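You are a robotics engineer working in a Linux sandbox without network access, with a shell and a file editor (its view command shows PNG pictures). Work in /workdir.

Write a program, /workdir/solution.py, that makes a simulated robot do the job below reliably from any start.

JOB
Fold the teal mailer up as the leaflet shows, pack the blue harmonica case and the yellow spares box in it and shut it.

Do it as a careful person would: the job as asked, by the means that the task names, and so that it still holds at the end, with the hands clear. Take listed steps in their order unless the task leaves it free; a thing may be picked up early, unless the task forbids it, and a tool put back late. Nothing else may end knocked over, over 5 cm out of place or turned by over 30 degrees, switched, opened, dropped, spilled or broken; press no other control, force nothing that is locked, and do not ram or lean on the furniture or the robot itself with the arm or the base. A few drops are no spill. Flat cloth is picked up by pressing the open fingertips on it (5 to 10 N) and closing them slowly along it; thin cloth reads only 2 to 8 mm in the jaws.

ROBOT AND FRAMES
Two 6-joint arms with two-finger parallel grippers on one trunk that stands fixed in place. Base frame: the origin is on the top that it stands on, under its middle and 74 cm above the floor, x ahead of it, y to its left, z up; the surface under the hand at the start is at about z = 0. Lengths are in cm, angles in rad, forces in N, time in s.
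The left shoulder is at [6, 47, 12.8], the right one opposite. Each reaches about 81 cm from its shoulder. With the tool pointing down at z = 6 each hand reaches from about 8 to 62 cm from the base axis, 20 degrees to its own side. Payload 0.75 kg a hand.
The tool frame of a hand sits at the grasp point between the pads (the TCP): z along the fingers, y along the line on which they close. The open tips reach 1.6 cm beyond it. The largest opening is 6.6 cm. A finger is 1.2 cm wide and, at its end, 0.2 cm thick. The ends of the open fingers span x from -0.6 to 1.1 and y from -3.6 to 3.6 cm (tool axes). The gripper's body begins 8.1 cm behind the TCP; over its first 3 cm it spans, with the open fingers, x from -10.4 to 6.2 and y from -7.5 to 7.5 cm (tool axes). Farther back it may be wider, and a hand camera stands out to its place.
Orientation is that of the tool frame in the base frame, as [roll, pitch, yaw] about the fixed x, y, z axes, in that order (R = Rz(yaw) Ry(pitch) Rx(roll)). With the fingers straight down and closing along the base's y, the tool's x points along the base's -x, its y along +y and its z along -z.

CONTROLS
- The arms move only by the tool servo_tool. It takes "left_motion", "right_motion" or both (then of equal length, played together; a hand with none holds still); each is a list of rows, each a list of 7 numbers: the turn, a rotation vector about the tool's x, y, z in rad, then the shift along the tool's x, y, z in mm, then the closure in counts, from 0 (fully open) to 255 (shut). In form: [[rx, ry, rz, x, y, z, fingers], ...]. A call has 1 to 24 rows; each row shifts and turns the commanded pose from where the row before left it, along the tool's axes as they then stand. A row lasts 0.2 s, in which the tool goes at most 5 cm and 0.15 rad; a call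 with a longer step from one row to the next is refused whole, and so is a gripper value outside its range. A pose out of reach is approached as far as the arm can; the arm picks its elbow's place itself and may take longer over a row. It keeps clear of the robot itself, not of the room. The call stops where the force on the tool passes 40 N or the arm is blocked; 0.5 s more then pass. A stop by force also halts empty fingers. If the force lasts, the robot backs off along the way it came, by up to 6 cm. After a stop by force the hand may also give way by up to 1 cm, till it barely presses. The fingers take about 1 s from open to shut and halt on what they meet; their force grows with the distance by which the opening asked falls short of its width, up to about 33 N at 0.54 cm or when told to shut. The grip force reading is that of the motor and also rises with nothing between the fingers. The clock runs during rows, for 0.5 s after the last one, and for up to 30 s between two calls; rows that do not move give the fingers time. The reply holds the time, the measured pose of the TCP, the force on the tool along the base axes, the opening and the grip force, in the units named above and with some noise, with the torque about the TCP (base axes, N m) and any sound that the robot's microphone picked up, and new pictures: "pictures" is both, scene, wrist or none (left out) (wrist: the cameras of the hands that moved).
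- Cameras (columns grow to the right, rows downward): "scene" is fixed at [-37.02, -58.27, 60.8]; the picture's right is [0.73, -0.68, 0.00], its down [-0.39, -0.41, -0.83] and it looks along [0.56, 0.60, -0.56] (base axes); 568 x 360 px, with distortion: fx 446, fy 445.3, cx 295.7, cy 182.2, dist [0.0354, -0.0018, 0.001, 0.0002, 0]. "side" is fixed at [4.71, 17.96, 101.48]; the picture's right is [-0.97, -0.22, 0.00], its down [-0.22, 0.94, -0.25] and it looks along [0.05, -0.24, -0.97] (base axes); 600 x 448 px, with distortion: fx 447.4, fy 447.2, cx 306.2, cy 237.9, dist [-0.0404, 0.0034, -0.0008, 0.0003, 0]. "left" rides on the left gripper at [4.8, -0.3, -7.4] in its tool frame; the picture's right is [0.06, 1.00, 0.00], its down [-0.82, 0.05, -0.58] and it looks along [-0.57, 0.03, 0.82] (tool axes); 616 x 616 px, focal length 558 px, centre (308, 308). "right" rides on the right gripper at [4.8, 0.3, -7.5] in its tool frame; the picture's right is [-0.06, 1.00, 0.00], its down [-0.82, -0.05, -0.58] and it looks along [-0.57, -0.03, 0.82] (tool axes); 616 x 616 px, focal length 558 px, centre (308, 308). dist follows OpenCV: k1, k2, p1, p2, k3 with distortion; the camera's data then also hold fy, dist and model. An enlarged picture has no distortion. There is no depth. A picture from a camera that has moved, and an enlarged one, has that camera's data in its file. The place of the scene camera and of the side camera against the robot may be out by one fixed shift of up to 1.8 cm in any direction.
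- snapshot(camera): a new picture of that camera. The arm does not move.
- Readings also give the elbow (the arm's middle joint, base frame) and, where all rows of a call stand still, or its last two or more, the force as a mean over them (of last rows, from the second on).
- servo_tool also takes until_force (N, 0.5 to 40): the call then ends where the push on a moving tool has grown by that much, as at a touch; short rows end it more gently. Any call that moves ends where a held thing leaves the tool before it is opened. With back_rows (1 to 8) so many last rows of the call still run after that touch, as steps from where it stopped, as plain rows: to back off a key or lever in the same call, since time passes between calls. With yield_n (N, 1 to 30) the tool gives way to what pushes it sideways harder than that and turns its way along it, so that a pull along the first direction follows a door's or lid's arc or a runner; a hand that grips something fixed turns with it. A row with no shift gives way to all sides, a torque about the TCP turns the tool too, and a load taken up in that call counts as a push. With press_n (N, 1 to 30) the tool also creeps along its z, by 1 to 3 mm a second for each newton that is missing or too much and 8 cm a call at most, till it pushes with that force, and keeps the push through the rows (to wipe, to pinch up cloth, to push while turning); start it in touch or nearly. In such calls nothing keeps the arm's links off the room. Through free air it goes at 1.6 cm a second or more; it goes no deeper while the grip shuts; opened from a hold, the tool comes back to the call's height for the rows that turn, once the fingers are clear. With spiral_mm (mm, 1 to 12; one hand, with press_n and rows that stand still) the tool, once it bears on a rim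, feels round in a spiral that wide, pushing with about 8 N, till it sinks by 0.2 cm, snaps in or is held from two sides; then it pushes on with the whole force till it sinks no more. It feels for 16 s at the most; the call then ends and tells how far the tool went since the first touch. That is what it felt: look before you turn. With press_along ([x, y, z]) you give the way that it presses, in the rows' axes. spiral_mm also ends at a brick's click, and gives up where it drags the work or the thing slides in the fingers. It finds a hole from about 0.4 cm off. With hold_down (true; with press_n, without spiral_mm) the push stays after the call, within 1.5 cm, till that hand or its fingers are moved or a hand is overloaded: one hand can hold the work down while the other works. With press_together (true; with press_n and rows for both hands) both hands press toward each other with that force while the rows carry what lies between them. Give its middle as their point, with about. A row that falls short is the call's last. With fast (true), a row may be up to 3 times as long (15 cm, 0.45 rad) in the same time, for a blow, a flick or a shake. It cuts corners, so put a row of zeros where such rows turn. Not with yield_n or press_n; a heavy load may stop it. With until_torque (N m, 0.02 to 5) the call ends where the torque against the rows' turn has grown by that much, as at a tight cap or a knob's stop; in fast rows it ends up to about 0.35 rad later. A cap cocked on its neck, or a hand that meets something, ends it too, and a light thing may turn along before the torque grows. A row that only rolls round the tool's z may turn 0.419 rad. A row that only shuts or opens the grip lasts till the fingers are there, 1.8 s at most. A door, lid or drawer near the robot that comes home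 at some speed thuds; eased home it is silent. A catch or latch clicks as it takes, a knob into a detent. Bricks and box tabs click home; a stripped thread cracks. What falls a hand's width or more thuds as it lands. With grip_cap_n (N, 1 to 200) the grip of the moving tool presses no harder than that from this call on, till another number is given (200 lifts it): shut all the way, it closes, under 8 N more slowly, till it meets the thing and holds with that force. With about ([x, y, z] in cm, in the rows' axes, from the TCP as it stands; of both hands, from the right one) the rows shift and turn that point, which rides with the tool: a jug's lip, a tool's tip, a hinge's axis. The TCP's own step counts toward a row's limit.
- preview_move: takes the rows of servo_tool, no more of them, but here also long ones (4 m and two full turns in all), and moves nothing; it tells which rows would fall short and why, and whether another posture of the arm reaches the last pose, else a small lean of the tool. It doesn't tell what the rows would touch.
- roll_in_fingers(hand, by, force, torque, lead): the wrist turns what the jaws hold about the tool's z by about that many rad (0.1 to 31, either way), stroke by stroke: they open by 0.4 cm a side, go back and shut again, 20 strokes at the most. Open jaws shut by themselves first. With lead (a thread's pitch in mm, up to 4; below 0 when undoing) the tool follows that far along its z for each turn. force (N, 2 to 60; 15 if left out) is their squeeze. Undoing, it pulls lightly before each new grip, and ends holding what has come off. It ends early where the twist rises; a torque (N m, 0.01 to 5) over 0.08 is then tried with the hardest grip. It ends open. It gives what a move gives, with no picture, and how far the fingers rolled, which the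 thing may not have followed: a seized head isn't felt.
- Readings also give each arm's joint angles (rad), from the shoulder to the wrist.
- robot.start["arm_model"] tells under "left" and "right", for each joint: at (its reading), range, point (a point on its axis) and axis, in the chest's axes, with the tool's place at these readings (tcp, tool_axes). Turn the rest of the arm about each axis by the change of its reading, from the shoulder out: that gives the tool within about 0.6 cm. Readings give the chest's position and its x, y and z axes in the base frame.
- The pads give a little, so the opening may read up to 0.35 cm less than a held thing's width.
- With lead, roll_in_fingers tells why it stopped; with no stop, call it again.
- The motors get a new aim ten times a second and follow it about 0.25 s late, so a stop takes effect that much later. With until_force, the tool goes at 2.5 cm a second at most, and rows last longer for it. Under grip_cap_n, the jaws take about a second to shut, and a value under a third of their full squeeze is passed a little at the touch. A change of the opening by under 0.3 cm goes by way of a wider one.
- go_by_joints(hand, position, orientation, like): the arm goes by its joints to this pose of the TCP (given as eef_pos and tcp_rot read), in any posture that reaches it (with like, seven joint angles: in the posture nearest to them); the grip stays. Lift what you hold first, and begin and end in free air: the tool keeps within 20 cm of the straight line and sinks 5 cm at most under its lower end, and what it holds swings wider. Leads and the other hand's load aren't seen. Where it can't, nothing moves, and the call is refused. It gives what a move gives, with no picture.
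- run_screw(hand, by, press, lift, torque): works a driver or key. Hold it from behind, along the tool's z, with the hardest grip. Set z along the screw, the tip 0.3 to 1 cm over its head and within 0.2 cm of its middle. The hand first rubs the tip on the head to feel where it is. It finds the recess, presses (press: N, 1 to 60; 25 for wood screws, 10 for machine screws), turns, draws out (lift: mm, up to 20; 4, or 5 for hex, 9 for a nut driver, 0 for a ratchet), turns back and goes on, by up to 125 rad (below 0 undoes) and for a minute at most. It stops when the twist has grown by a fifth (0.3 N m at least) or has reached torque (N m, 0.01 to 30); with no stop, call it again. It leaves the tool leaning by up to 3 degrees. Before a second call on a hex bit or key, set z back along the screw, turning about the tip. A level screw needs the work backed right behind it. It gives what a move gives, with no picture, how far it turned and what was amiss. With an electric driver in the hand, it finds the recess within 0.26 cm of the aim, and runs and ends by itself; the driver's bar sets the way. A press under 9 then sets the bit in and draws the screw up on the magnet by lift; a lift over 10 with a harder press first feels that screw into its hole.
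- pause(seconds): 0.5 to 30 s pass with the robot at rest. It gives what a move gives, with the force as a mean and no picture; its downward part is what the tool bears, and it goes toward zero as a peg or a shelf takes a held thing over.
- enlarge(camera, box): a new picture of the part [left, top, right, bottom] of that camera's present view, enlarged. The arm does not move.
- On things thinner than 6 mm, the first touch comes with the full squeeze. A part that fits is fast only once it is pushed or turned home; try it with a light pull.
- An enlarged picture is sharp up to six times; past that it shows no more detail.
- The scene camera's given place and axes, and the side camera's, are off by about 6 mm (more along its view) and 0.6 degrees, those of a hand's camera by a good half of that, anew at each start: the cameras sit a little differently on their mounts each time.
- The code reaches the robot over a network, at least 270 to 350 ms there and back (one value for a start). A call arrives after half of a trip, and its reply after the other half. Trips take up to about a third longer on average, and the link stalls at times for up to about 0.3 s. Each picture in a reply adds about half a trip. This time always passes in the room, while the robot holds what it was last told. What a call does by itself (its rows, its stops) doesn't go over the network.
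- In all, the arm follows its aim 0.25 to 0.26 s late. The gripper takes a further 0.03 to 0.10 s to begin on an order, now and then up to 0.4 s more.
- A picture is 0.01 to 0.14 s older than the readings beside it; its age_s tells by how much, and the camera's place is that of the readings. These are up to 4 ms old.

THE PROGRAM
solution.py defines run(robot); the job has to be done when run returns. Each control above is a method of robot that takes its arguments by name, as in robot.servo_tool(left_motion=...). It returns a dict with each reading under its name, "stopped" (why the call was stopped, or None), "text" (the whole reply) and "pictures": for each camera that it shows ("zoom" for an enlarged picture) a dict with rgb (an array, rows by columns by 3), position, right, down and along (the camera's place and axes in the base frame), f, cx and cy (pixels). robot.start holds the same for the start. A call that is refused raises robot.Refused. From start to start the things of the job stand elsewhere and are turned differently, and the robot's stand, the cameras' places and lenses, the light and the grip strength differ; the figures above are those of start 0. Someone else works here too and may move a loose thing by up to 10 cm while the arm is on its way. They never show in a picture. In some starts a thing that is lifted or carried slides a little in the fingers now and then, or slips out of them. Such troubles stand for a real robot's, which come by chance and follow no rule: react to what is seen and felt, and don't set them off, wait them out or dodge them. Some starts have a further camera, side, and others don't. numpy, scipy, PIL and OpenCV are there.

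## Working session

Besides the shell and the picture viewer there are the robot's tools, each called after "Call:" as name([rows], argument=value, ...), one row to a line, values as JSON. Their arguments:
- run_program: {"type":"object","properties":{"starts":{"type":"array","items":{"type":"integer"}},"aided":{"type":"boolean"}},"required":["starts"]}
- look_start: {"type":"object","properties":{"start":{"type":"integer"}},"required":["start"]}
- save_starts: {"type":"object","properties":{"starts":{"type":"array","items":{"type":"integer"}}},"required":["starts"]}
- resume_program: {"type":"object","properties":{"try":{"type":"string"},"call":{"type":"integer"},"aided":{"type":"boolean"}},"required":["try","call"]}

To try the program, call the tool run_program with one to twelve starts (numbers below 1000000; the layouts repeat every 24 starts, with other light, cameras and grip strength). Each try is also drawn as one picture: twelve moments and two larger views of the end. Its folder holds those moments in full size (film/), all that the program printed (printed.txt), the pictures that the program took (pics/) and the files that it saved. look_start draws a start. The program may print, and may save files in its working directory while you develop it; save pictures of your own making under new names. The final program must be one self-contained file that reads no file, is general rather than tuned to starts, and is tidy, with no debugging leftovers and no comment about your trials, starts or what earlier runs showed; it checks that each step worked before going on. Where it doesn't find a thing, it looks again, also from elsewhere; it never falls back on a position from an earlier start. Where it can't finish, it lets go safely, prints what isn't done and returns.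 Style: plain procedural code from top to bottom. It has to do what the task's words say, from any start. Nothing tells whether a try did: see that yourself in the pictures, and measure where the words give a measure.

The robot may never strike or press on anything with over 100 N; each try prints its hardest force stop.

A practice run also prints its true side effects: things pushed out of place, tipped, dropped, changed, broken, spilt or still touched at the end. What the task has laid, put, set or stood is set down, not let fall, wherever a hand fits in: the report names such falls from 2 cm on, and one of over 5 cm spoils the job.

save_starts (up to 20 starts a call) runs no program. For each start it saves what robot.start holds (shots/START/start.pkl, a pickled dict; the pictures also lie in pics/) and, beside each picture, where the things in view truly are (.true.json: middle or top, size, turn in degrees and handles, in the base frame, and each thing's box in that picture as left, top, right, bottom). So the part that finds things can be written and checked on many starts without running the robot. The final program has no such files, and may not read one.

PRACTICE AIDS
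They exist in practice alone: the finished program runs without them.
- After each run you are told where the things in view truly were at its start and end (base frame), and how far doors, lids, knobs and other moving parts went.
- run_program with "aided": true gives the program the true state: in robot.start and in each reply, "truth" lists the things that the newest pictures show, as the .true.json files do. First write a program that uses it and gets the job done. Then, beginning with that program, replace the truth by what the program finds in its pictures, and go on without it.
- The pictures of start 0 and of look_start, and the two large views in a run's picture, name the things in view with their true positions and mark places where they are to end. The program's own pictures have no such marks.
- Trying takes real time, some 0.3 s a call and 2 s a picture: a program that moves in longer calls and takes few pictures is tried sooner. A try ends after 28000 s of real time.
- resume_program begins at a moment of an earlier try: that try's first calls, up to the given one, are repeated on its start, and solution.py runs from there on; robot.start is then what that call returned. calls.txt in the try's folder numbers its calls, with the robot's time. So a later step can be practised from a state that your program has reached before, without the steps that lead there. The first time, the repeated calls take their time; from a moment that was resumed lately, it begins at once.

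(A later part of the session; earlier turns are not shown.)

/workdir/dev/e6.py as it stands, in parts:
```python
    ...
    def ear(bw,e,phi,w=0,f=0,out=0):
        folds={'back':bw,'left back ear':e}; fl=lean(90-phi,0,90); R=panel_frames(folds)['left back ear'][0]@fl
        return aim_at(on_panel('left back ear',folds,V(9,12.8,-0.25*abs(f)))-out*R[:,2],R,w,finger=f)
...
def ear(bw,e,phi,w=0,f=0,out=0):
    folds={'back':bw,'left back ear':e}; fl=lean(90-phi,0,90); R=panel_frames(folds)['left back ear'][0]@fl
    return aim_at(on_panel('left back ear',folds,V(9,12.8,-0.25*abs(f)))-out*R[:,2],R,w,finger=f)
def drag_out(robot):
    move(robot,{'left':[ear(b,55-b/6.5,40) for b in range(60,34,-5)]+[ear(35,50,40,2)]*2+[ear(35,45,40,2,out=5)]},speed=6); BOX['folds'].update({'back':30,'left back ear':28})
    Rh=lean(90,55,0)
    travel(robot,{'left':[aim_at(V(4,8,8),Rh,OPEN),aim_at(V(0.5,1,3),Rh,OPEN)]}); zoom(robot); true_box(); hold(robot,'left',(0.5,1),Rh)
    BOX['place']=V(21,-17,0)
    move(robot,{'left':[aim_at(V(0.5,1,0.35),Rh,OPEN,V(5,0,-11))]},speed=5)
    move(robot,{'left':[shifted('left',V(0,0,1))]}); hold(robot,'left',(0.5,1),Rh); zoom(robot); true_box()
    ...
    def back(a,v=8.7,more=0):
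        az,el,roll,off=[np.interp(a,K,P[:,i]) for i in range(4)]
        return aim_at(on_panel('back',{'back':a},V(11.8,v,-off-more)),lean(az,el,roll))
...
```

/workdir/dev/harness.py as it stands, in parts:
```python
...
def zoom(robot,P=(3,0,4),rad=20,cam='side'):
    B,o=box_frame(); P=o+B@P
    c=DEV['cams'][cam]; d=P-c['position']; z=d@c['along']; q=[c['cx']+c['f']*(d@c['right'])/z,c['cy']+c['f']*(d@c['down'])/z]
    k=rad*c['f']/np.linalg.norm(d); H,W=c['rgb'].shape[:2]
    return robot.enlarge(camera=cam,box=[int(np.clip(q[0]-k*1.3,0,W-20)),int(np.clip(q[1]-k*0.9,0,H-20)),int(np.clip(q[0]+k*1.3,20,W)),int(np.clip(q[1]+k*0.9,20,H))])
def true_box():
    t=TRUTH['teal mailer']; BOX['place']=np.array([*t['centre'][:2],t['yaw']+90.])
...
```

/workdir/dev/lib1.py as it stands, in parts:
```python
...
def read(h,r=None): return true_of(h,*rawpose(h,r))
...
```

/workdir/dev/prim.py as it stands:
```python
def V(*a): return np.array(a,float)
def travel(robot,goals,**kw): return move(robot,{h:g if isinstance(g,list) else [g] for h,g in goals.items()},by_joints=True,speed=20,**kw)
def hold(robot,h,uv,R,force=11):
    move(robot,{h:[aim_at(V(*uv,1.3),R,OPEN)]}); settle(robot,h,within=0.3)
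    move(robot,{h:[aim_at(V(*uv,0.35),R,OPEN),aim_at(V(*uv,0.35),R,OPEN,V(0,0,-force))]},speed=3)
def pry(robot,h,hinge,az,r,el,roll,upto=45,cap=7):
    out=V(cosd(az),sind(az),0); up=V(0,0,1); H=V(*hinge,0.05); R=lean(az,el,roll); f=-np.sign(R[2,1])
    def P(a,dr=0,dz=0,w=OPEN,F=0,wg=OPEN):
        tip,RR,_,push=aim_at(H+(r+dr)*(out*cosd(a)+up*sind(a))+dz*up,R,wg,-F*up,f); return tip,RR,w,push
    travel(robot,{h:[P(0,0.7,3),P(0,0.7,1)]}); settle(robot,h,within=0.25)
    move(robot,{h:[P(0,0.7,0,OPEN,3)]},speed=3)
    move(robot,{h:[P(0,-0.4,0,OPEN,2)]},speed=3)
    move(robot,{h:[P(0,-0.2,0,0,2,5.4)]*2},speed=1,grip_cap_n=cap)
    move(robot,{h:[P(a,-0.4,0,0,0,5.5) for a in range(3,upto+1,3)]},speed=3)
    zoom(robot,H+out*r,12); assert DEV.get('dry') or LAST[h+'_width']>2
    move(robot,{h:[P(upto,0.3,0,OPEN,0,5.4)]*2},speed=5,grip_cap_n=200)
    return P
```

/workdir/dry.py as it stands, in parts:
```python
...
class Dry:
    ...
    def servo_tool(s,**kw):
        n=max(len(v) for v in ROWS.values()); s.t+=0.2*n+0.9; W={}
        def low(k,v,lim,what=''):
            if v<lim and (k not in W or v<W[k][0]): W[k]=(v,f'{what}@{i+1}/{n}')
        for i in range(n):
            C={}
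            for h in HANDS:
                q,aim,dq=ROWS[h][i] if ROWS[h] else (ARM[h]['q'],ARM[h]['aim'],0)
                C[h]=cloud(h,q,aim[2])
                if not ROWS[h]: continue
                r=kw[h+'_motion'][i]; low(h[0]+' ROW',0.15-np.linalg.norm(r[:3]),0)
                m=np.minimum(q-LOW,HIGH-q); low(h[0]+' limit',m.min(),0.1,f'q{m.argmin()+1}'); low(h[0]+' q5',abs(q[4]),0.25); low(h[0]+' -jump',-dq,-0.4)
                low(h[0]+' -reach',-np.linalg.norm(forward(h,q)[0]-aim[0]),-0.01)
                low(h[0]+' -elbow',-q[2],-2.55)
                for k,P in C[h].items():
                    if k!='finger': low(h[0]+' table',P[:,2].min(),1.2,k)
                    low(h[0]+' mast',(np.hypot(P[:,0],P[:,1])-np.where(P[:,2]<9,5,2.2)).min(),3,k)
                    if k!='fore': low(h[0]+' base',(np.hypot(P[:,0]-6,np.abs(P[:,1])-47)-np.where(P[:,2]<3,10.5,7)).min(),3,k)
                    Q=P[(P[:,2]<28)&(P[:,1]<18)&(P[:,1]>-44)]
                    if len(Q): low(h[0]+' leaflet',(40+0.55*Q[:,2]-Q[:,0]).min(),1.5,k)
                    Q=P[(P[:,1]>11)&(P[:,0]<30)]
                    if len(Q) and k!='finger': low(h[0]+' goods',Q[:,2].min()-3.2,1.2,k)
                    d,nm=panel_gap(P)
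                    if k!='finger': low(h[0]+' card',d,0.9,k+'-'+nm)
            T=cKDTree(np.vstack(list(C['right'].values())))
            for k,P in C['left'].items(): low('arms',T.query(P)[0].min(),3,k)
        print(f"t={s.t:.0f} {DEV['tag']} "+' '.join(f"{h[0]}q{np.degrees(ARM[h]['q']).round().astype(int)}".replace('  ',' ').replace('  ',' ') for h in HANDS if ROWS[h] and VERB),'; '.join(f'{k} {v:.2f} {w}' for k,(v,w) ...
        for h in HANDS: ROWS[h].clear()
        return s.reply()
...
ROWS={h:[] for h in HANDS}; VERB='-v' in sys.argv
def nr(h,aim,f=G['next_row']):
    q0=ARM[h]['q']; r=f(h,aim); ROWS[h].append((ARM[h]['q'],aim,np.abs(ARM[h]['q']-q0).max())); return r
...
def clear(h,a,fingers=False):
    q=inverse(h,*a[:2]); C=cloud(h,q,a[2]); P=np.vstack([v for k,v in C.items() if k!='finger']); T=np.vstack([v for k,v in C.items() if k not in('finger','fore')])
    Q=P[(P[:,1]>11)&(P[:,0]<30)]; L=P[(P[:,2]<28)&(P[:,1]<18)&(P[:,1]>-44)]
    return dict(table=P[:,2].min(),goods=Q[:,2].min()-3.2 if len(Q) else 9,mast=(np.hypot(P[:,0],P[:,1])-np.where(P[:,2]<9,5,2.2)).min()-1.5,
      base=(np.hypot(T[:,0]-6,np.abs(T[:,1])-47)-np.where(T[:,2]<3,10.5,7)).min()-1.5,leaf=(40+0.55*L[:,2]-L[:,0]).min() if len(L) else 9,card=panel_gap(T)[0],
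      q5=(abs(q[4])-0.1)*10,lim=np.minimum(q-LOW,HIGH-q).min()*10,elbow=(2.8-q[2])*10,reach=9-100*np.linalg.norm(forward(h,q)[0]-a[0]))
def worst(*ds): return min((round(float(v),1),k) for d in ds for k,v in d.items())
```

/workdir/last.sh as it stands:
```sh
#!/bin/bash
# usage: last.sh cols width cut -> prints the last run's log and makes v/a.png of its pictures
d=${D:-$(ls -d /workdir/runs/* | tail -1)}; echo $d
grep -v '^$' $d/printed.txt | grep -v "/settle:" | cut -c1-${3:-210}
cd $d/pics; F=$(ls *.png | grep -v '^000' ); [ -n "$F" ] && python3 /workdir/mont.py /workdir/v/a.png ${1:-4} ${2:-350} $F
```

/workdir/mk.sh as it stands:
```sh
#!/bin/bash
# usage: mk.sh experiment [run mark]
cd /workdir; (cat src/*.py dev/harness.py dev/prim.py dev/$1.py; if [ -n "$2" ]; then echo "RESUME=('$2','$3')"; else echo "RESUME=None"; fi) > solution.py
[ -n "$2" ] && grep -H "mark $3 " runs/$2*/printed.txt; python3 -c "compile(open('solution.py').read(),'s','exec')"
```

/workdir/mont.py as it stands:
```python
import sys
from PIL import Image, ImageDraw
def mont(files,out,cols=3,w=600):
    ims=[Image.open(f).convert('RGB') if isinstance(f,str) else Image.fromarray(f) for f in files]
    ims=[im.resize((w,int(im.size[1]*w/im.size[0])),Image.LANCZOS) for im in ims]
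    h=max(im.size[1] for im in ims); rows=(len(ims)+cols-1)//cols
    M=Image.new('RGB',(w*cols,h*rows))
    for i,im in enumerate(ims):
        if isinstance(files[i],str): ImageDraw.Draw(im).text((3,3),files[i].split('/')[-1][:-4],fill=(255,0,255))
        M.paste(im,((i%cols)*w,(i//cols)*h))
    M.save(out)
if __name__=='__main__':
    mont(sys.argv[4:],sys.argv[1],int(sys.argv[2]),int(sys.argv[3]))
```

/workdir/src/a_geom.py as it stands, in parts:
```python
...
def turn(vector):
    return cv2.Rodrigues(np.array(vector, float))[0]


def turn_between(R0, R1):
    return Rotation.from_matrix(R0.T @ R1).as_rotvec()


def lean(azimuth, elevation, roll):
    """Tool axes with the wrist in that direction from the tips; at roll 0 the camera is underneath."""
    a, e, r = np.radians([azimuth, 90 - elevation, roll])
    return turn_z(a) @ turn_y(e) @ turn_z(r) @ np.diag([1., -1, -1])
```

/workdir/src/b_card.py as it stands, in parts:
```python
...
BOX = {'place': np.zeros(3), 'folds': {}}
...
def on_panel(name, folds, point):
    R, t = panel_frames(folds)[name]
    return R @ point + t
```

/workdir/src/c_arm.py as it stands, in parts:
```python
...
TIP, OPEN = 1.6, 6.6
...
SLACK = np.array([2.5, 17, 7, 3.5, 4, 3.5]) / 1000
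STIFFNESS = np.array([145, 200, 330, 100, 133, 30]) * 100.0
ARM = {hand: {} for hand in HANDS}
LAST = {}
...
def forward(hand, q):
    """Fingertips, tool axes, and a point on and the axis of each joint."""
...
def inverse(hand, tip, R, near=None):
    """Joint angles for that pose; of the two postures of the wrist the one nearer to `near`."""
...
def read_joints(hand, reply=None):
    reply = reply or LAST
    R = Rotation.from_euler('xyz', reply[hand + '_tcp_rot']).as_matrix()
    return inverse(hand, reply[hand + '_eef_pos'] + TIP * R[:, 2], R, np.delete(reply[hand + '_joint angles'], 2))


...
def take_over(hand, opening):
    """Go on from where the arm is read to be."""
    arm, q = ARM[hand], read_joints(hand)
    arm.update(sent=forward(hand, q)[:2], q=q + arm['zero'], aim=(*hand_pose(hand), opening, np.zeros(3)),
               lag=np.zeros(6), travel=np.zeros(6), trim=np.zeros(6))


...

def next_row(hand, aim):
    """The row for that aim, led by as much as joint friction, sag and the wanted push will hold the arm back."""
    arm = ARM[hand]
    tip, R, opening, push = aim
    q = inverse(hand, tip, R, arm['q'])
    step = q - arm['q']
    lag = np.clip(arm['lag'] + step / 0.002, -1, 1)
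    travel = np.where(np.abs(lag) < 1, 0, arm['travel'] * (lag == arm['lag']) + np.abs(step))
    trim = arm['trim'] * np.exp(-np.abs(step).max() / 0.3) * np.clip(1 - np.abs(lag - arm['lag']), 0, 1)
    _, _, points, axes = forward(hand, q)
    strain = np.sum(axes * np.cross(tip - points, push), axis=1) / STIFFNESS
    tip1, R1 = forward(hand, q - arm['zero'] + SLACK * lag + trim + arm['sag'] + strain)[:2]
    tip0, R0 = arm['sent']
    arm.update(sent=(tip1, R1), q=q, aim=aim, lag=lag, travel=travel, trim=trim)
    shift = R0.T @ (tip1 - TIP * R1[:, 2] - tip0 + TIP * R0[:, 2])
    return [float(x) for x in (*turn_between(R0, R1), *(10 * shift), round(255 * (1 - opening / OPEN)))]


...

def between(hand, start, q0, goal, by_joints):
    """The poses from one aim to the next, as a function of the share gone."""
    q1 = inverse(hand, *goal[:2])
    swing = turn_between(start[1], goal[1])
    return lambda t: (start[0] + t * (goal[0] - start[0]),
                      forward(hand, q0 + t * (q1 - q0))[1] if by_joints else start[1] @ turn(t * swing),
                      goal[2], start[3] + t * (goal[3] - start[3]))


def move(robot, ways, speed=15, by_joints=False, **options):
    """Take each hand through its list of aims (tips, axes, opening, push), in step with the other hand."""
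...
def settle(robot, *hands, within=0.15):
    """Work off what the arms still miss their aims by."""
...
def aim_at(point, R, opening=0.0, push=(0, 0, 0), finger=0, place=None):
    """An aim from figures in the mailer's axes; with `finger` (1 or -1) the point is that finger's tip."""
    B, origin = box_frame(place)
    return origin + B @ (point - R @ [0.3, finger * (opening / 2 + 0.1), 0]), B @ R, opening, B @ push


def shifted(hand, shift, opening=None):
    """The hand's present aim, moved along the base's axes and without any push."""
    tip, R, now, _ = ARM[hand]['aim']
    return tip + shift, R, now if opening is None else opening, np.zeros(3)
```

Call:
resume_program(try="016_start9", call=28, aided=true)

```text
start 9: the program ran to its end; ended at 62 s after 7 calls; force stops 0; side effects: harp mailer is still touched; picture: runs/017_start9/film.png
truly, at the start (base frame, cm): teal mailer middle [12.3, -14.1, 0.2], turned -93.0 degrees; blue harmonica case middle [12.8, 26.3, 1.8], turned -109.0 degrees; teal mailer inside top [12.7, -14.2, 0.3], turned -93.0 degrees; yellow spares box middle [6.0, 28.7, 1.3], turned -109.0 degrees; teal mailer left lid wing middle [31.2, -3.1, 0.2], turned to 0.0 degrees (shut 90.0, open 0.0); teal mailer lid middle [30.7, -15.0, 0.2], turned to -0.0 degrees (shut 90.0, open 0.0); teal mailer tuck flap middle [39.5, -15.5, 0.2], turned to -0.0 degrees (shut 90.0, open 0.0); teal mailer left back ear middle [22.0, -2.1, 0.2], turned to 0.0 degrees (shut 90.0, open 0.0); mailer leaflet middle [55.9, -16.1, 13.3], turned -106.0 degrees; teal mailer back wall middle [21.6, -14.6, 0.2], turned to -0.0 degrees (shut 90.0, open 0.0); teal mailer right lid wing middle [30.1, -26.9, 0.2], turned to 0.0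 degrees (shut 90.0, open 0.0); teal mailer left outer wall middle [13.0, -0.2, 0.2], turned to -0.0 degrees (shut 90.0, open 0.0); teal mailer right back ear middle [20.8, -27.1, 0.2], turned to 0.0 degrees (shut 90.0, open 0.0); teal mailer left wall top middle [13.2, 3.8, 0.2], turned to 0.0 degrees (shut 90.0, open 0.0); teal mailer left inner wall middle [13.4, 7.7, 0.2], turned to 0.0 degrees (shut 90.0, open 0.0); red patch lead middle [41.2, 24.2, 0.3]
truly, at the end (base frame, cm): teal mailer middle [19.3, -17.4, 0.2], turned -93.0 degrees; blue harmonica case middle [12.8, 26.3, 1.8], turned -109.0 degrees; teal mailer inside top [19.7, -17.4, 0.3], turned -93.0 degrees; yellow spares box middle [6.0, 28.7, 1.3], turned -109.0 degrees; teal mailer back wall middle [28.4, -17.8, 1.4], turned to 20.3 degrees (shut 90.0, open 0.0); teal mailer right wall top middle [18.4, -35.3, 0.2], turned to 0.1 degrees (shut 90.0, open 0.0); teal mailer right outer wall middle [18.6, -31.3, 0.2], turned to 0.1 degrees (shut 90.0, open 0.0); teal mailer right inner wall middle [18.2, -39.2, 0.2], turned to 0.1 degrees (shut 90.0, open 0.0); teal mailer right back ear middle [27.6, -30.3, 1.4], turned to 0.1 degrees (shut 90.0, open 0.0); teal mailer front wall middle [10.1, -16.9, 0.2], turned to 0.9 degrees (shut 90.0, open 0.0); teal mailer left outer wall middle [20.0, -3.4, 0.2], turned to 0.1 degrees (shut 90.0, open 0.0); teal mailer left back ear middle [28.5, -5.6, 2.5], turned to 27.6 degrees (shut 90.0, open 0.0); teal mailer left front ear middle [10.8, -4.4, 0.2], turned to 0.1 degrees (shut 90.0, open 0.0); teal mailer right lid wing middle [36.3, -30.2, 4.6], turned to 0.2 degrees (shut 90.0, open 0.0); teal mailer right front ear middle [9.6, -29.4, 0.2], turned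 to 0.7 degrees (shut 90.0, open 0.0); teal mailer left wall top middle [20.3, 0.6, 0.2], turned to 0.1 degrees (shut 90.0, open 0.0)
truly, parts that move: teal mailer left lid wing turns from 90 (shut) to 0 (open) degrees: 0 at the start, 0 to 0.3 on the way, 0.3 at the end; teal mailer lid turns from 90 (shut) to 0 (open) degrees: -0 at the start, -0.3 to 0.1 on the way, -0.3 at the end; teal mailer tuck flap turns from 90 (shut) to 0 (open) degrees: -0 at the start, -0 to -0 on the way, -0 at the end; teal mailer left back ear turns from 90 (shut) to 0 (open) degrees: 0 at the start, 0 to 57.8 on the way, 27.6 at the end; teal mailer back wall turns from 90 (shut) to 0 (open) degrees: -0 at the start, -0.1 to 56 on the way, 20.3 at the end; teal mailer right lid wing turns from 90 (shut) to 0 (open) degrees: 0 at the start, 0 to 0.2 on the way, 0.2 at the end; teal mailer left outer wall turns from 90 (shut) to 0 (open) degrees: -0 at the start, -0 to 0.2 on the way, 0.1 at the end; teal mailer right back ear turns from 90 (shut) to 0 (open) degrees: 0 at the start, 0 to 0.1 on the way, 0.1 at the end
```

```bash
cd /workdir && ./last.sh 3 450
```

```text
/workdir/runs/017_start9
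29 t=51.4 drag_out:397 | l 8.4 14.7 7.7 e 0 -0 -1 F 6 -15 -4 w 2.02 
30 t=55.1 drag_out/travel:357 | l 0.6 1.3 2.5 e 1 3 -5 F -3 19 -0 w 6.61 
31 t=None drag_out/zoom:336 side box[8.5, -15.6, 1.0] yaw-1 tilt8 BW=21 LBE=28
32 t=56.7 drag_out/hold:359 | l 0.7 1.1 1.1 e 2 1 -2 F 2 -6 5 w 6.61 
33 t=58.2 drag_out/hold:360 | l 0.6 1.1 0.4 e 1 0 1 F 0 6 20 w 6.58 
34 t=61.7 drag_out:401 | l 0.1 1.0 0.5 e -4 -0 1 F -12 17 16 w 6.58 
Traceback (most recent call last):
  File "solution.py", line 352, in run
    f(robot); mark(robot,f.__name__)
    ~^^^^^^^
  File "solution.py", line 402, in drag_out
    move(robot,{'left':[shifted('left',V(0,0,1))]}); hold(robot,'left',(0.5,1),Rh); zoom(robot); true_box()
    ~~~~^^^^^^^^^^^^^^^^^^^^^^^^^^^^^^^^^^^^^^^^^^^
  File "solution.py", line 261, in move
    return play(robot, {hand: track[1:] for hand, track in tracks.items()}, **options)
  File "solution.py", line 223, in play
    LAST.update(robot.servo_tool(**rows, **options))
                ~~~~~~~~~~~~~~~~^^^^^^^^^^^^^^^^^^^
  File "solution.py", line 313, in call
    r=f(**kw); s.n+=1
Refused: row 1 steps farther than a row can; nothing moved
```

View /workdir/v/a.png

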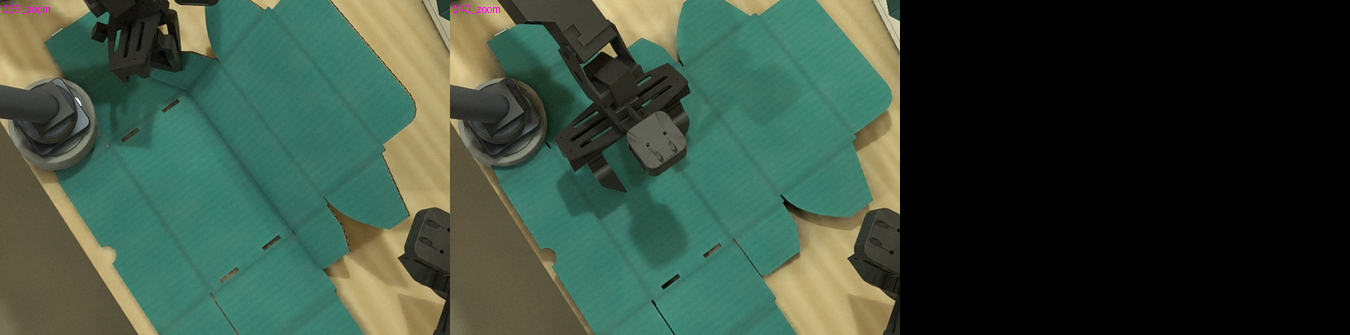

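```bash
cd /workdir && python3 - <<'E'
s=open('src/c_arm.py').read()
a=s.index('def next_row'); b=s.index('def between')
s=s[:a]+'''def command_for(hand, aim):
    """The pose to ask for: the aim, led by as much as friction, sag and the wanted push will hold the arm back."""
    arm = ARM[hand]
    tip, R, _, push = aim
    q = inverse(hand, tip, R, arm['q'])
    step = q - arm['q']
    lag = np.clip(arm['lag'] + step / 0.002, -1, 1)
    travel = np.where(np.abs(lag) < 1, 0, arm['travel'] * (lag == arm['lag']) + np.abs(step))
    trim = arm['trim'] * np.exp(-np.abs(step).max() / 0.3) * np.clip(1 - np.abs(lag - arm['lag']), 0, 1)
    _, _, points, axes = forward(hand, q)
    strain = np.sum(axes * np.cross(tip - points, push), axis=1) / STIFFNESS
    arm.update(q=q, aim=aim, lag=lag, travel=travel, trim=trim)
    return forward(hand, q - arm['zero'] + SLACK * lag + trim + arm['sag'] + strain)[:2]


def rows_for(aims):
    """The rows that take the hands to their next aims: one, or as many as the step's length needs."""
    steps, rows = {}, {}
    for hand, aim in aims.items():
        tip0, R0 = ARM[hand]['sent']
        tip1, R1 = ARM[hand]['sent'] = command_for(hand, aim)
        steps[hand] = turn_between(R0, R1), R0.T @ (tip1 - TIP * R1[:, 2] - tip0 + TIP * R0[:, 2])
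    n = 1 + int(max(max(np.linalg.norm(a) / 0.148, np.linalg.norm(b) / 4.9) for a, b in steps.values()))
    for hand, (swing, shift) in steps.items():
        fingers = round(255 * (1 - aims[hand][2] / OPEN))
        rows[hand] = [[float(x) for x in (*(swing / n), *(turn(-swing * i / n) @ shift * 10 / n), fingers)]
                      for i in range(n)]
    return rows


def play(robot, tracks, **options):
    """Send each hand's aims, a row apart. False if the robot stopped on the way."""
    rows = {hand: [] for hand in tracks}
    for aims in zip(*tracks.values()):
        for hand, more in rows_for(dict(zip(tracks, aims))).items():
            rows[hand] += more
    LAST['heard'] = ''
    for first in range(0, max(map(len, rows.values())), 24):
        LAST.update(robot.servo_tool(**{h + '_motion': r[first:first + 24] for h, r in rows.items()}, **options))
        LAST['heard'] += LAST['text']
        if LAST['stopped']:
            for hand in tracks:
                take_over(hand, OPEN * (1 - rows[hand][first][6] / 255))
            return False
    for hand in tracks:
        arm = ARM[hand]
        if not arm['aim'][3].any():
            miss = arm['q'] - arm['zero'] - read_joints(hand)
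            gain = np.where(arm['travel'] > 0.015, [.3, .6, .4, .2, .3, .2], 0)
            arm['sag'] = np.clip(arm['sag'] + gain * miss, -0.02, 0.02)
    return True


'''+s[b:]
open('src/c_arm.py','w').write(s)
s=open('dry.py').read()
s=s.replace("""                r=kw[h+'_motion'][i]; low(h[0]+' ROW',0.15-np.linalg.norm(r[:3]),0)
""","")
s=s.replace("n=max(len(v) for v in ROWS.values()); s.t+=0.2*n+0.9","n=max(len(v) for v in ROWS.values()); s.t+=0.2*len(kw.get('left_motion') or kw['right_motion'])+0.9")
s=s.replace("next_row","command_for")
open('dry.py','w').write(s)
E
./mk.sh e6 016 back_up; python3 dry.py 9 2>&1 | grep -v '^$' | cut -c1-250 | tail -3
```

```text
runs/016_start9/printed.txt:=== mark back_up at call 28
t=115 back_over/hold:373  r mast 2.37 finger@1/6
t=120 back_over:435  l card 0.15 rail-left wing@8/14
=== mark back_over at call 65
```

Call:
resume_program(try="016_start9", call=28, aided=true)

```text
start 9: the program ran to its end; ended at 142 s after 48 calls; force stops 1, the hardest at 40 N; side effects: harp mailer front is still touched; harp mailer back is still touched; harp mailer left back ear is still touched; picture: runs/018_start9/film.png
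truly, at the start (base frame, cm): teal mailer middle [12.3, -14.1, 0.2], turned -93.0 degrees; blue harmonica case middle [12.8, 26.3, 1.8], turned -109.0 degrees; teal mailer inside top [12.7, -14.2, 0.3], turned -93.0 degrees; yellow spares box middle [6.0, 28.7, 1.3], turned -109.0 degrees; teal mailer left lid wing middle [31.2, -3.1, 0.2], turned to 0.0 degrees (shut 90.0, open 0.0); teal mailer lid middle [30.7, -15.0, 0.2], turned to -0.0 degrees (shut 90.0, open 0.0); teal mailer tuck flap middle [39.5, -15.5, 0.2], turned to -0.0 degrees (shut 90.0, open 0.0); teal mailer left back ear middle [22.0, -2.1, 0.2], turned to 0.0 degrees (shut 90.0, open 0.0); mailer leaflet middle [55.9, -16.1, 13.3], turned -106.0 degrees; teal mailer back wall middle [21.6, -14.6, 0.2], turned to -0.0 degrees (shut 90.0, open 0.0); teal mailer right lid wing middle [30.1, -26.9, 0.2], turned to 0.0 degrees (shut 90.0, open 0.0); teal mailer left outer wall middle [13.0, -0.2, 0.2], turned to -0.0 degrees (shut 90.0, open 0.0); teal mailer right back ear middle [20.8, -27.1, 0.2], turned to 0.0 degrees (shut 90.0, open 0.0); teal mailer left wall top middle [13.2, 3.8, 0.2], turned to 0.0 degrees (shut 90.0, open 0.0); teal mailer left inner wall middle [13.4, 7.7, 0.2], turned to 0.0 degrees (shut 90.0, open 0.0); red patch lead middle [41.2, 24.2, 0.3]
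truly, at the end (base frame, cm): teal mailer middle [12.0, -24.5, 0.3], turned -77.0 degrees; blue harmonica case middle [12.8, 26.3, 1.8], turned -109.0 degrees; teal mailer inside top [12.4, -24.4, 0.5], turned -77.0 degrees; yellow spares box middle [6.0, 28.7, 1.3], turned -109.0 degrees; teal mailer left back ear middle [18.1, -10.2, 0.1], turned to 0.0 degrees (shut 90.0, open 0.0); teal mailer left lid wing middle [27.0, -9.1, 2.5], turned to 26.4 degrees (shut 90.0, open 0.0); teal mailer back wall middle [21.1, -22.4, 0.2], turned to 1.8 degrees (shut 90.0, open 0.0); teal mailer left outer wall middle [8.9, -10.9, 0.4], turned to 0.3 degrees (shut 90.0, open 0.0); teal mailer left wall top middle [8.0, -7.0, 0.4], turned to -0.0 degrees (shut 90.0, open 0.0); teal mailer lid middle [29.9, -20.4, 1.3], turned to 12.5 degrees (shut 90.0, open 0.0); teal mailer left inner wall middle [7.1, -3.2, 0.4], turned to -0.0 degrees (shut 90.0, open 0.0); teal mailer left front ear middle [0.6, -14.3, 1.9], turned to 0.1 degrees (shut 90.0, open 0.0); teal mailer tuck flap middle [38.2, -18.4, 3.2], turned to 0.5 degrees (shut 90.0, open 0.0); teal mailer front wall middle [3.3, -26.5, 1.9], turned to 21.2 degrees (shut 90.0, open 0.0); teal mailer right back ear middle [23.8, -34.6, 0.2], turned to 0.1 degrees (shut 90.0, open 0.0); teal mailer right lid wing middle [32.5, -32.0, 1.3], turned to 0.2 degrees (shut 90.0, open 0.0)
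truly, parts that move: teal mailer left lid wing turns from 90 (shut) to 0 (open) degrees: 0 at the start, 0 to 53.8 on the way, 26.4 at the end; teal mailer lid turns from 90 (shut) to 0 (open) degrees: -0 at the start, -0.3 to 44.1 on the way, 12.5 at the end; teal mailer tuck flap turns from 90 (shut) to 0 (open) degrees: -0 at the start, -0 to 0.6 on the way, 0.5 at the end; teal mailer left back ear turns from 90 (shut) to 0 (open) degrees: 0 at the start, -3.6 to 62.3 on the way, 0 at the end; teal mailer back wall turns from 90 (shut) to 0 (open) degrees: -0 at the start, -0 to 89.2 on the way, 1.8 at the end; teal mailer right lid wing turns from 90 (shut) to 0 (open) degrees: 0 at the start, 0 to 0.2 on the way, 0.2 at the end; teal mailer left outer wall turns from 90 (shut) to 0 (open) degrees: -0 at the start, -0.2 to 0.6 on the way, 0.3 at the end; teal mailer right back ear turns from 90 (shut) to 0 (open) degrees: 0 at the start, 0 to 0.1 on the way, 0.1 at the end
```

```bash
cd /workdir && ./last.sh 4 400
```

```text
/workdir/runs/018_start9
29 t=51.6 drag_out:411 | l 8.3 14.7 7.7 e -0 0 -1 F 5 -13 -4 w 2.02 
30 t=55.4 drag_out/travel:371 | l 0.6 1.3 2.5 e 1 3 -5 F -3 19 -0 w 6.61 
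31 t=None drag_out/zoom:350 side box[8.5, -15.7, 1.0] yaw-1 tilt8 BW=21 LBE=28
32 t=56.9 drag_out/hold:373 | l 0.7 1.1 1.1 e 2 1 -2 F 2 -6 5 w 6.61 
35 t=60.9 drag_out/hold:374 | l 0.5 0.9 0.5 e -0 -1 1 F 0 12 15 w 6.58 
36 t=64.4 drag_out:415 | l 0.2 0.9 0.5 e -3 -1 1 F -14 22 18 w 6.58 
37 t=65.6 drag_out:416 | l 0.4 1.1 1.0 e -1 1 -3 F -2 2 -8 w 6.61 
38 t=66.7 drag_out/hold:373 | l 0.4 1.0 1.2 e -1 0 -1 F 1 -8 -3 w 6.61 
39 t=68.2 drag_out/hold:374 | l 0.5 1.0 0.5 e 0 0 1 F -1 -2 16 w 6.61 
40 t=None drag_out/zoom:350 side box[19.5, -17.2, 0.2] yaw-2 BW=20 LBE=28
=== mark drag_out at call 40
41 t=74.5 pry_front/travel:371 | r -10.2 -7.1 9.8 e 25 -38 18 F 2 -10 -0 w 6.55 
42 t=78.0 pry_front/travel:371 | r -12.9 -2.9 7.9 e 1 1 -1 F 2 -8 2 w 6.55 
43 t=79.4 pry/travel:371 | r -10.2 -2.4 2.4 e 2 -0 2 F -2 1 7 w 6.55 
46 t=83.2 pry_front/pry:380 | r -10.3 -2.3 1.2 e 2 1 0 F -3 0 11 w 6.55 
47 t=84.4 pry_front/pry:381 | r -9.8 -2.3 1.2 e -5 1 0 F -12 11 -3 w 6.61 
48 t=86.5 pry_front/pry:382 | r -10.5 -2.3 1.0 e -4 1 -0 F -3 -7 4 w 4.98 
49 t=90.4 pry_front/pry:383 | r -8.2 -2.3 6.1 e -4 1 2 F -5 -1 -10 w 2.30 
50 t=None pry/zoom:350 side box[20.4, -17.1, 0.2] yaw-1 BW=22 FW=55 LBE=28
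51 t=92.7 pry_front/pry:385 | r -8.3 -2.4 6.5 e 1 0 1 F 1 2 -10 w 6.58 
=== mark pry_front at call 51
52 t=93.9 back_over:426 | l 2.4 1.2 3.0 e 4 -1 -3 F -1 3 -8 w 6.61 
53 t=97.2 back_over/travel:371 | l 11.8 16.5 2.0 e 1 0 5 F 4 -1 4 w 0.00 
54 t=102.8 back_over/travel:371 | r -4.8 0.8 6.7 e -22 -29 -5 F 0 -12 0 w 6.58 
55 t=107.3 back_over/travel:371 | r -2.7 3.8 6.9 e 3 -2 -1 F 0 -12 1 w 6.58 
56 t=108.7 back_over/hold:373 | r -0.3 3.9 1.4 e 2 -1 1 F -2 3 6 w 6.58 
57 t=110.2 back_over/hold:374 | r -0.2 4.0 0.6 e 3 0 3 F -6 4 27 w 6.58 
58 t=None back_over/zoom:350 side box[20.3, -16.9, 0.2] yaw-1 BW=22 FW=25 LBE=28
59 t=113.9 back_over:428 | l 12.5 10.0 1.6 e 14 13 -18 F -7 12 2 w 0.00 stops so far: 1, the hardest at 40 N stopped in row 11 (right hand): the force on the tool passed its limit at 40 N (the readings are from
60 t=None back_over/zoom:350 side box[20.4, -17.1, 0.2] yaw-3 BW=25 FW=25 LBE=62
61 t=118.7 back_over:429 | l 7.3 8.7 6.6 e 12 -0 3 F -10 16 2 w 0.00 stops so far: 1, the hardest at 40 N
62 t=None back_over/zoom:350 side box[20.2, -17.3, 0.3] yaw-5 tilt2 BW=89 FW=25 LBE=32
63 t=121.3 back_over:430 | l 3.3 8.6 5.7 e 3 -1 0 F 15 -16 -4 w 0.00 stops so far: 1, the hardest at 40 N
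64 t=None back_over/zoom:350 side box[16.7, -17.8, 0.2] yaw19 tilt1 BW=67 FW=24 LBE=32 LLW=2
65 t=124.1 back_over:431 | r -16.8 4.4 7.1 e 2 4 11 F 6 -11 -0 w 6.58 stops so far: 1, the hardest at 40 N
66 t=None back_over/zoom:350 side box[13.7, -20.2, 0.3] yaw26 tilt1 BW=49 FW=24 LBE=32
67 t=127.4 back_over:432 | l -0.3 8.7 2.2 e -1 -0 1 F 9 -15 -3 w 0.00 stops so far: 1, the hardest at 40 N
68 t=None back_over/zoom:350 side box[10.6, -23.7, 0.2] yaw34 BW=43 FW=24 LBE=32
69 t=130.6 back_over:433 | l 2.8 8.6 6.2 e -1 -1 5 F -11 16 0 w 0.00 stops so far: 1, the hardest at 40 N
70 t=132.7 back_over/hold:373 | r -0.8 4.8 3.1 e -3 8 18 F -7 3 12 w 6.58 stops so far: 1, the hardest at 40 N
74 t=138.0 back_over/hold:374 | r -0.3 4.0 0.6 e 2 -0 3 F -4 -8 28 w 6.44 stops so far: 1, the hardest at 40 N
75 t=141.7 back_over:435 | l 8.3 17.8 5.9 e -1 -2 2 F 10 -11 -8 w 0.00 stops so far: 1, the hardest at 40 N
76 t=None back_over/zoom:350 side box[12.0, -24.5, 0.3] yaw13 tilt2 BW=2 FW=21 LLW=26 L=12
=== mark back_over at call 76
```

View /workdir/v/a.png

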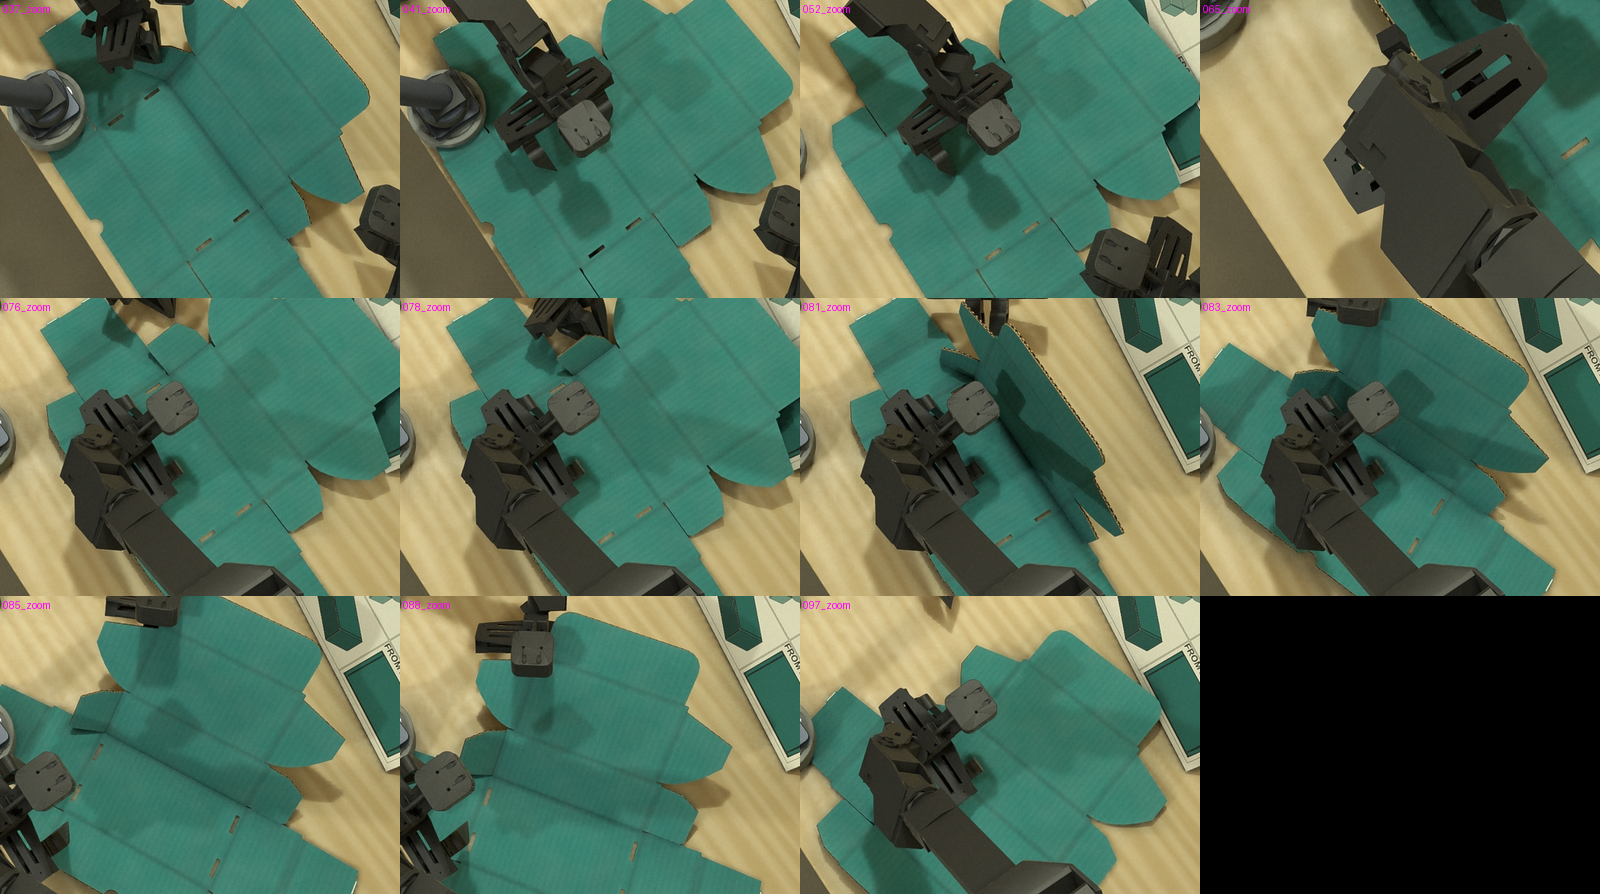

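```bash
cd /workdir && python3 - <<'E'
s=open('dev/e6.py').read()
s=s[:s.index('def drag_out')]+'''def carry(robot):
    BOX['place']=V(20,-17,0); BOX['folds'].update({'back':65,'left back ear':45})
    move(robot,{'left':[ear(65,45,40)]},speed=8); zoom(robot)
    BOX['folds'].update({'back':90,'left back ear':0})
    move(robot,{'left':[ear(b,np.interp(b,[65,90],[45,0]),40) for b in range(70,91,5)]},speed=5); zoom(robot)
    BOX['folds'].update({'back':128})
    move(robot,{'left':[ear(b,0,40) for b in (95,100,105,110,115,120,124,128)]},speed=5); zoom(robot)
def tipb(a,more=0,v=0): return aim_at(on_panel('back',{'back':a},V(11.9,v,-0.3-more)),lean(-45,70,-45+90))
def hand_over(robot):
    travel(robot,{'right':[aim_at(V(12,-16,9),lean(-45,70,45)),aim_at(V(8,0,9),lean(-45,70,45)),tipb(120,1)]}); settle(robot,'right'); zoom(robot); true_box()
    move(robot,{'right':[tipb(120),tipb(128)]},speed=3)
    a=ARM['left']['aim']
    move(robot,{'left':[shifted('left',V(0,0,0),1.5)]*2+[shifted('left',-5*a[1][:,2],1.5),shifted('left',-5*a[1][:,2]+V(0,8,5),1.5)]},speed=8); zoom(robot)
    BOX['folds'].update({'back':165})
    move(robot,{'right':[tipb(a) for a in range(130,166,5)]},speed=4); zoom(robot)
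    move(robot,{'right':[tipb(a) for a in range(160,119,-5)]},speed=4); zoom(robot)
    BOX['folds'].update({'back':90})
    move(robot,{'right':[aim_at(on_panel('back',{'back':a},V(11.9,0,-0.3)),lean(-45,np.interp(a,[80,120],[35,70]),45)) for a in range(115,79,-5)]},speed=4); zoom(robot)
STEPS=[setup,back_up,carry,hand_over]
'''
open('dev/e8.py','w').write(s)
E
./mk.sh e8 016 back_up; python3 dry.py 9 -v 2>&1 | grep -v '^$' | cut -c1-250 | tail -16
```

```text
runs/016_start9/printed.txt:=== mark back_up at call 28
t=33 back_up:404 lq[58 40 82 57 69 18] 
t=34 back_up:405 rq[ 61 -6 136 7 41 -34] 
t=37 back_up/travel:371 rq[ 8 -19 144 30 70 -126] 
t=41 back_up:406 lq[ 85 19 107 -27 22 70] l mast 2.43 cam@13/13
=== mark back_up at call 24
t=43 carry:412 lq[70 24 98 -3 22 35] 
t=46 carry:414 lq[ 61 24 108 85 22 -105] l card 0.70 block-left wing@1/10; l q5 0.16 @4/10; l -jump -0.47 @4/10
t=48 carry:416 lq[ 76 24 118 28 -24 -65] l q5 0.18 @4/8; l -jump -2.63 @4/8
=== mark carry at call 30
t=53 hand_over/travel:371 rq[ 48 4 118 23 60 -145] r limit 0.07 q6@10/17
t=54 hand_over:420 rq[ 50 3 121 24 57 -144] 
t=58 hand_over:422 lq[ 73 -5 141 31 -18 -70] 
t=60 hand_over:424 rq[ 53 5 127 27 49 -145] 
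t=63 hand_over:425 rq[ 49 3 120 24 58 -144] 
t=65 hand_over:427 rq[ 28 19 113 53 78 -179] r card 0.00 body-lid@1/8; r limit -0.07 q6@8/8
=== mark hand_over at call 41
```

```bash
cd /workdir && cat > /tmp/s.py <<'E'
from dry import *
for place in ((20,-17,0),(22,-17,-10)):
  BOX['place']=V(*place)
  for b in (65,80,90,100,110,120,128):
    s=''
    for e in (0,15,30,45):
        BOX['folds']={'back':b,'left back ear':e}
        a=ear(b,e,40); q=np.degrees(inverse('left',*a[:2])).round().astype(int)
        s+=f' | e{e} {q[3:]} {worst(clear("left",a))}'
    print(b,s)
E
PYTHONPATH=. python3 /tmp/s.py
```

```text
Traceback (most recent call last):
  File "/tmp/s.py", line 1, in <module>
    from dry import *
  File "/workdir/dry.py", line 4, in <module>
    G={}; exec(open('/workdir/solution.py').read(),G); globals().update({k:v for k,v in G.items() if not k.startswith('__')})
          ~~~~^^^^^^^^^^^^^^^^^^^^^^^^^^^^^^^^^^^^^^^
  File "<string>", line 7, in <module>
ModuleNotFoundError: No module named 'cv2'
```

```bash
cd /workdir && python3 - < /tmp/s.py
```

```text
65  | e0 [ 76  45 -82] (1.5, 'card') | e15 [ 72  30 -65] (1.7, 'card') | e30 [ 45  19 -25] (2.1, 'card') | e45 [-3 22 35] (2.8, 'q5')
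80  | e0 [ 79  31 -93] (1.5, 'card') | e15 [ 82  15 -82] (1.6, 'q5') | e30 [-22   5  35] (-0.2, 'q5') | e45 [-55  21  82] (2.6, 'q5')
90  | e0 [  85   22 -105] (1.5, 'card') | e15 [ 122    7 -127] (0.2, 'q5') | e30 [-102   12  112] (1.0, 'q5') | e45 [-80  27 104] (3.4, 'card')
100  | e0 [ 104   14 -129] (1.4, 'q5') | e15 [-161   10  152] (0.8, 'q5') | e30 [-115   23  121] (2.1, 'card') | e45 [-94  37 115] (2.7, 'table')
110  | e0 [155  10 176] (-0.2, 'lim') | e15 [-143   21  130] (1.7, 'card') | e30 [-119   34  122] (1.4, 'card') | e45 [-102   47  121] (0.2, 'mast')
120  | e0 [-164   16  131] (1.5, 'card') | e15 [-139   32  121] (1.4, 'card') | e30 [-122   46  122] (0.0, 'table') | e45 [-108   57  123] (-1.7, 'mast')
128  | e0 [-152   24  115] (1.5, 'card') | e15 [-137   41  117] (0.0, 'table') | e30 [-124   54  120] (-1.2, 'table') | e45 [-112   66  124] (-3.6, 'mast')
65  | e0 [ 64  59 -75] (0.9, 'leaf') | e15 [ 61  44 -63] (1.7, 'card') | e30 [ 48  32 -39] (2.1, 'card') | e45 [19 28  2] (3.4, 'card')
80  | e0 [ 65  46 -88] (1.5, 'card') | e15 [ 67  29 -79] (1.7, 'card') | e30 [ 54  14 -52] (1.5, 'q5') | e45 [-22  12  37] (1.1, 'q5')
90  | e0 [ 69  36 -99] (1.5, 'card') | e15 [ 81  20 -98] (1.7, 'card') | e30 [ 110    3 -113] (-0.4, 'q5') | e45 [-87  13  98] (1.3, 'q5')
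100  | e0 [  78   27 -114] (1.5, 'card') | e15 [ 115   13 -137] (1.4, 'q5') | e30 [-158   12  151] (1.1, 'q5') | e45 [-114   24  123] (2.7, 'table')
110  | e0 [  98   19 -140] (1.5, 'card') | e15 [162  16 171] (0.7, 'lim') | e30 [-151   25  140] (1.4, 'card') | e45 [-125   37  130] (0.7, 'card')
120  | e0 [134  17 179] (-0.8, 'lim') | e15 [-176   26  144] (-0.1, 'lim') | e30 [-149   38  135] (0.0, 'table') | e45 [-130   49  133] (-1.2, 'table')
128  | e0 [161  21 148] (1.5, 'card') | e15 [-168   35  133] (0.0, 'table') | e30 [-149   48  131] (-1.2, 'table') | e45 [-133   59  133] (-2.8, 'table')
```

```bash
cd /workdir && cat > /tmp/s.py <<'E'
from dry import *
BOX['place']=V(20,-17,0); out=[]
for az in (-90,-70,-50,-30,0):
 for el in (35,45,55,65):
  for roll in range(-180,180,30):
    ds=[]
    for a in (165,128,85):
        BOX['folds']={'back':a}
        ds.append(clear('right',aim_at(on_panel('back',{'back':a},V(11.9,0,-0.3)),lean(az,el,roll))))
    out.append((worst(*ds),az,el,roll))
print(*sorted(out)[::-1][:14],sep='\n')
E
python3 - < /tmp/s.py
```

```text
((1.5, 'card'), 0, 35, -30)
((1.2, 'table'), 0, 35, 90)
((1.2, 'table'), 0, 35, -90)
((1.2, 'leaf'), 0, 35, 60)
((1.2, 'leaf'), 0, 35, -60)
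((1.2, 'card'), 0, 35, 0)
((1.1, 'card'), -30, 35, -90)
((0.5, 'card'), 0, 45, 120)
((0.5, 'card'), 0, 45, 90)
((0.5, 'card'), 0, 45, -90)
((0.5, 'card'), 0, 45, -120)
((0.5, 'card'), -30, 55, -150)
((0.5, 'card'), -30, 35, -60)
((0.4, 'card'), 0, 55, 90)
```

```bash
cd /workdir && python3 - <<'E'
s=open('dev/e8.py').read()
s=s[:s.index('def carry')]+'''def carry(robot):
    E=lambda b:np.interp(b,[90,100,110,120,128],[45,35,20,8,0])
    BOX['place']=V(20,-17,0); BOX['folds'].update({'back':65,'left back ear':45})
    move(robot,{'left':[ear(65,45,40)]},speed=8); zoom(robot)
    BOX['folds'].update({'back':90})
    move(robot,{'left':[ear(b,E(b),40) for b in range(70,91,5)]},speed=5); zoom(robot)
    BOX['folds'].update({'back':128,'left back ear':0})
    move(robot,{'left':[ear(b,E(b),40) for b in range(92,129,3)]},speed=5); zoom(robot)
def tipb(a,more=0,v=0): return aim_at(on_panel('back',{'back':a},V(11.9,v,-0.3-more)),lean(-15,np.interp(a,[85,128],[37,60]),-90))
def hand_over(robot):
    travel(robot,{'right':[aim_at(V(12,-16,9),lean(-45,70,-45)),aim_at(V(8,0,9),lean(-15,60,-90)),tipb(120,1)]}); settle(robot,'right'); zoom(robot); true_box()
    move(robot,{'right':[tipb(120),tipb(128)]},speed=3)
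    a=ARM['left']['aim']
    move(robot,{'left':[shifted('left',V(0,0,0),1.5)]*2+[shifted('left',-5*a[1][:,2],1.5),shifted('left',-5*a[1][:,2]+V(0,8,5),1.5)]},speed=8); zoom(robot)
    BOX['folds'].update({'back':165})
    move(robot,{'right':[tipb(a) for a in range(130,166,5)]},speed=4); zoom(robot)
    move(robot,{'right':[tipb(a) for a in range(160,119,-5)]},speed=4); zoom(robot)
    BOX['folds'].update({'back':90})
    move(robot,{'right':[tipb(a) for a in range(115,84,-5)]+[tipb(85,2)]},speed=4); zoom(robot)
STEPS=[setup,back_up,carry,hand_over]
'''
open('dev/e8.py','w').write(s)
E
./mk.sh e8 016 back_up; python3 dry.py 9 -v 2>&1 | grep -v '^$' | cut -c1-250 | tail -12
```

```text
runs/016_start9/printed.txt:=== mark back_up at call 28
=== mark back_up at call 24
t=43 carry:413 lq[70 24 98 -3 22 35] 
t=45 carry:415 lq[ 81 25 106 -80 27 104] l card 0.80 block-left wing@1/5
t=48 carry:417 lq[ 76 24 118 -152 24 115] l card 0.06 body-left wing@1/13
=== mark carry at call 30
t=52 hand_over/travel:371 rq[ 43 17 105 29 80 -43] 
t=54 hand_over:421 rq[ 46 14 109 27 74 -41] 
t=57 hand_over:423 lq[ 73 -5 141 -149 18 110] 
t=59 hand_over:425 rq[ 49 15 115 29 67 -42] 
t=62 hand_over:426 rq[ 43 16 106 29 78 -43] 
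t=65 hand_over:428 rq[ 33 33 88 37 98 -50] r card 0.00 cam-lid@1/10; r leaflet 0.10 body@10/10
=== mark hand_over at call 41
```

```bash
cd /workdir && sed -i 's/+\[tipb(85,2)\]//' dev/e8.py && ./mk.sh e8 016 back_up
```

```text
runs/016_start9/printed.txt:=== mark back_up at call 28
```

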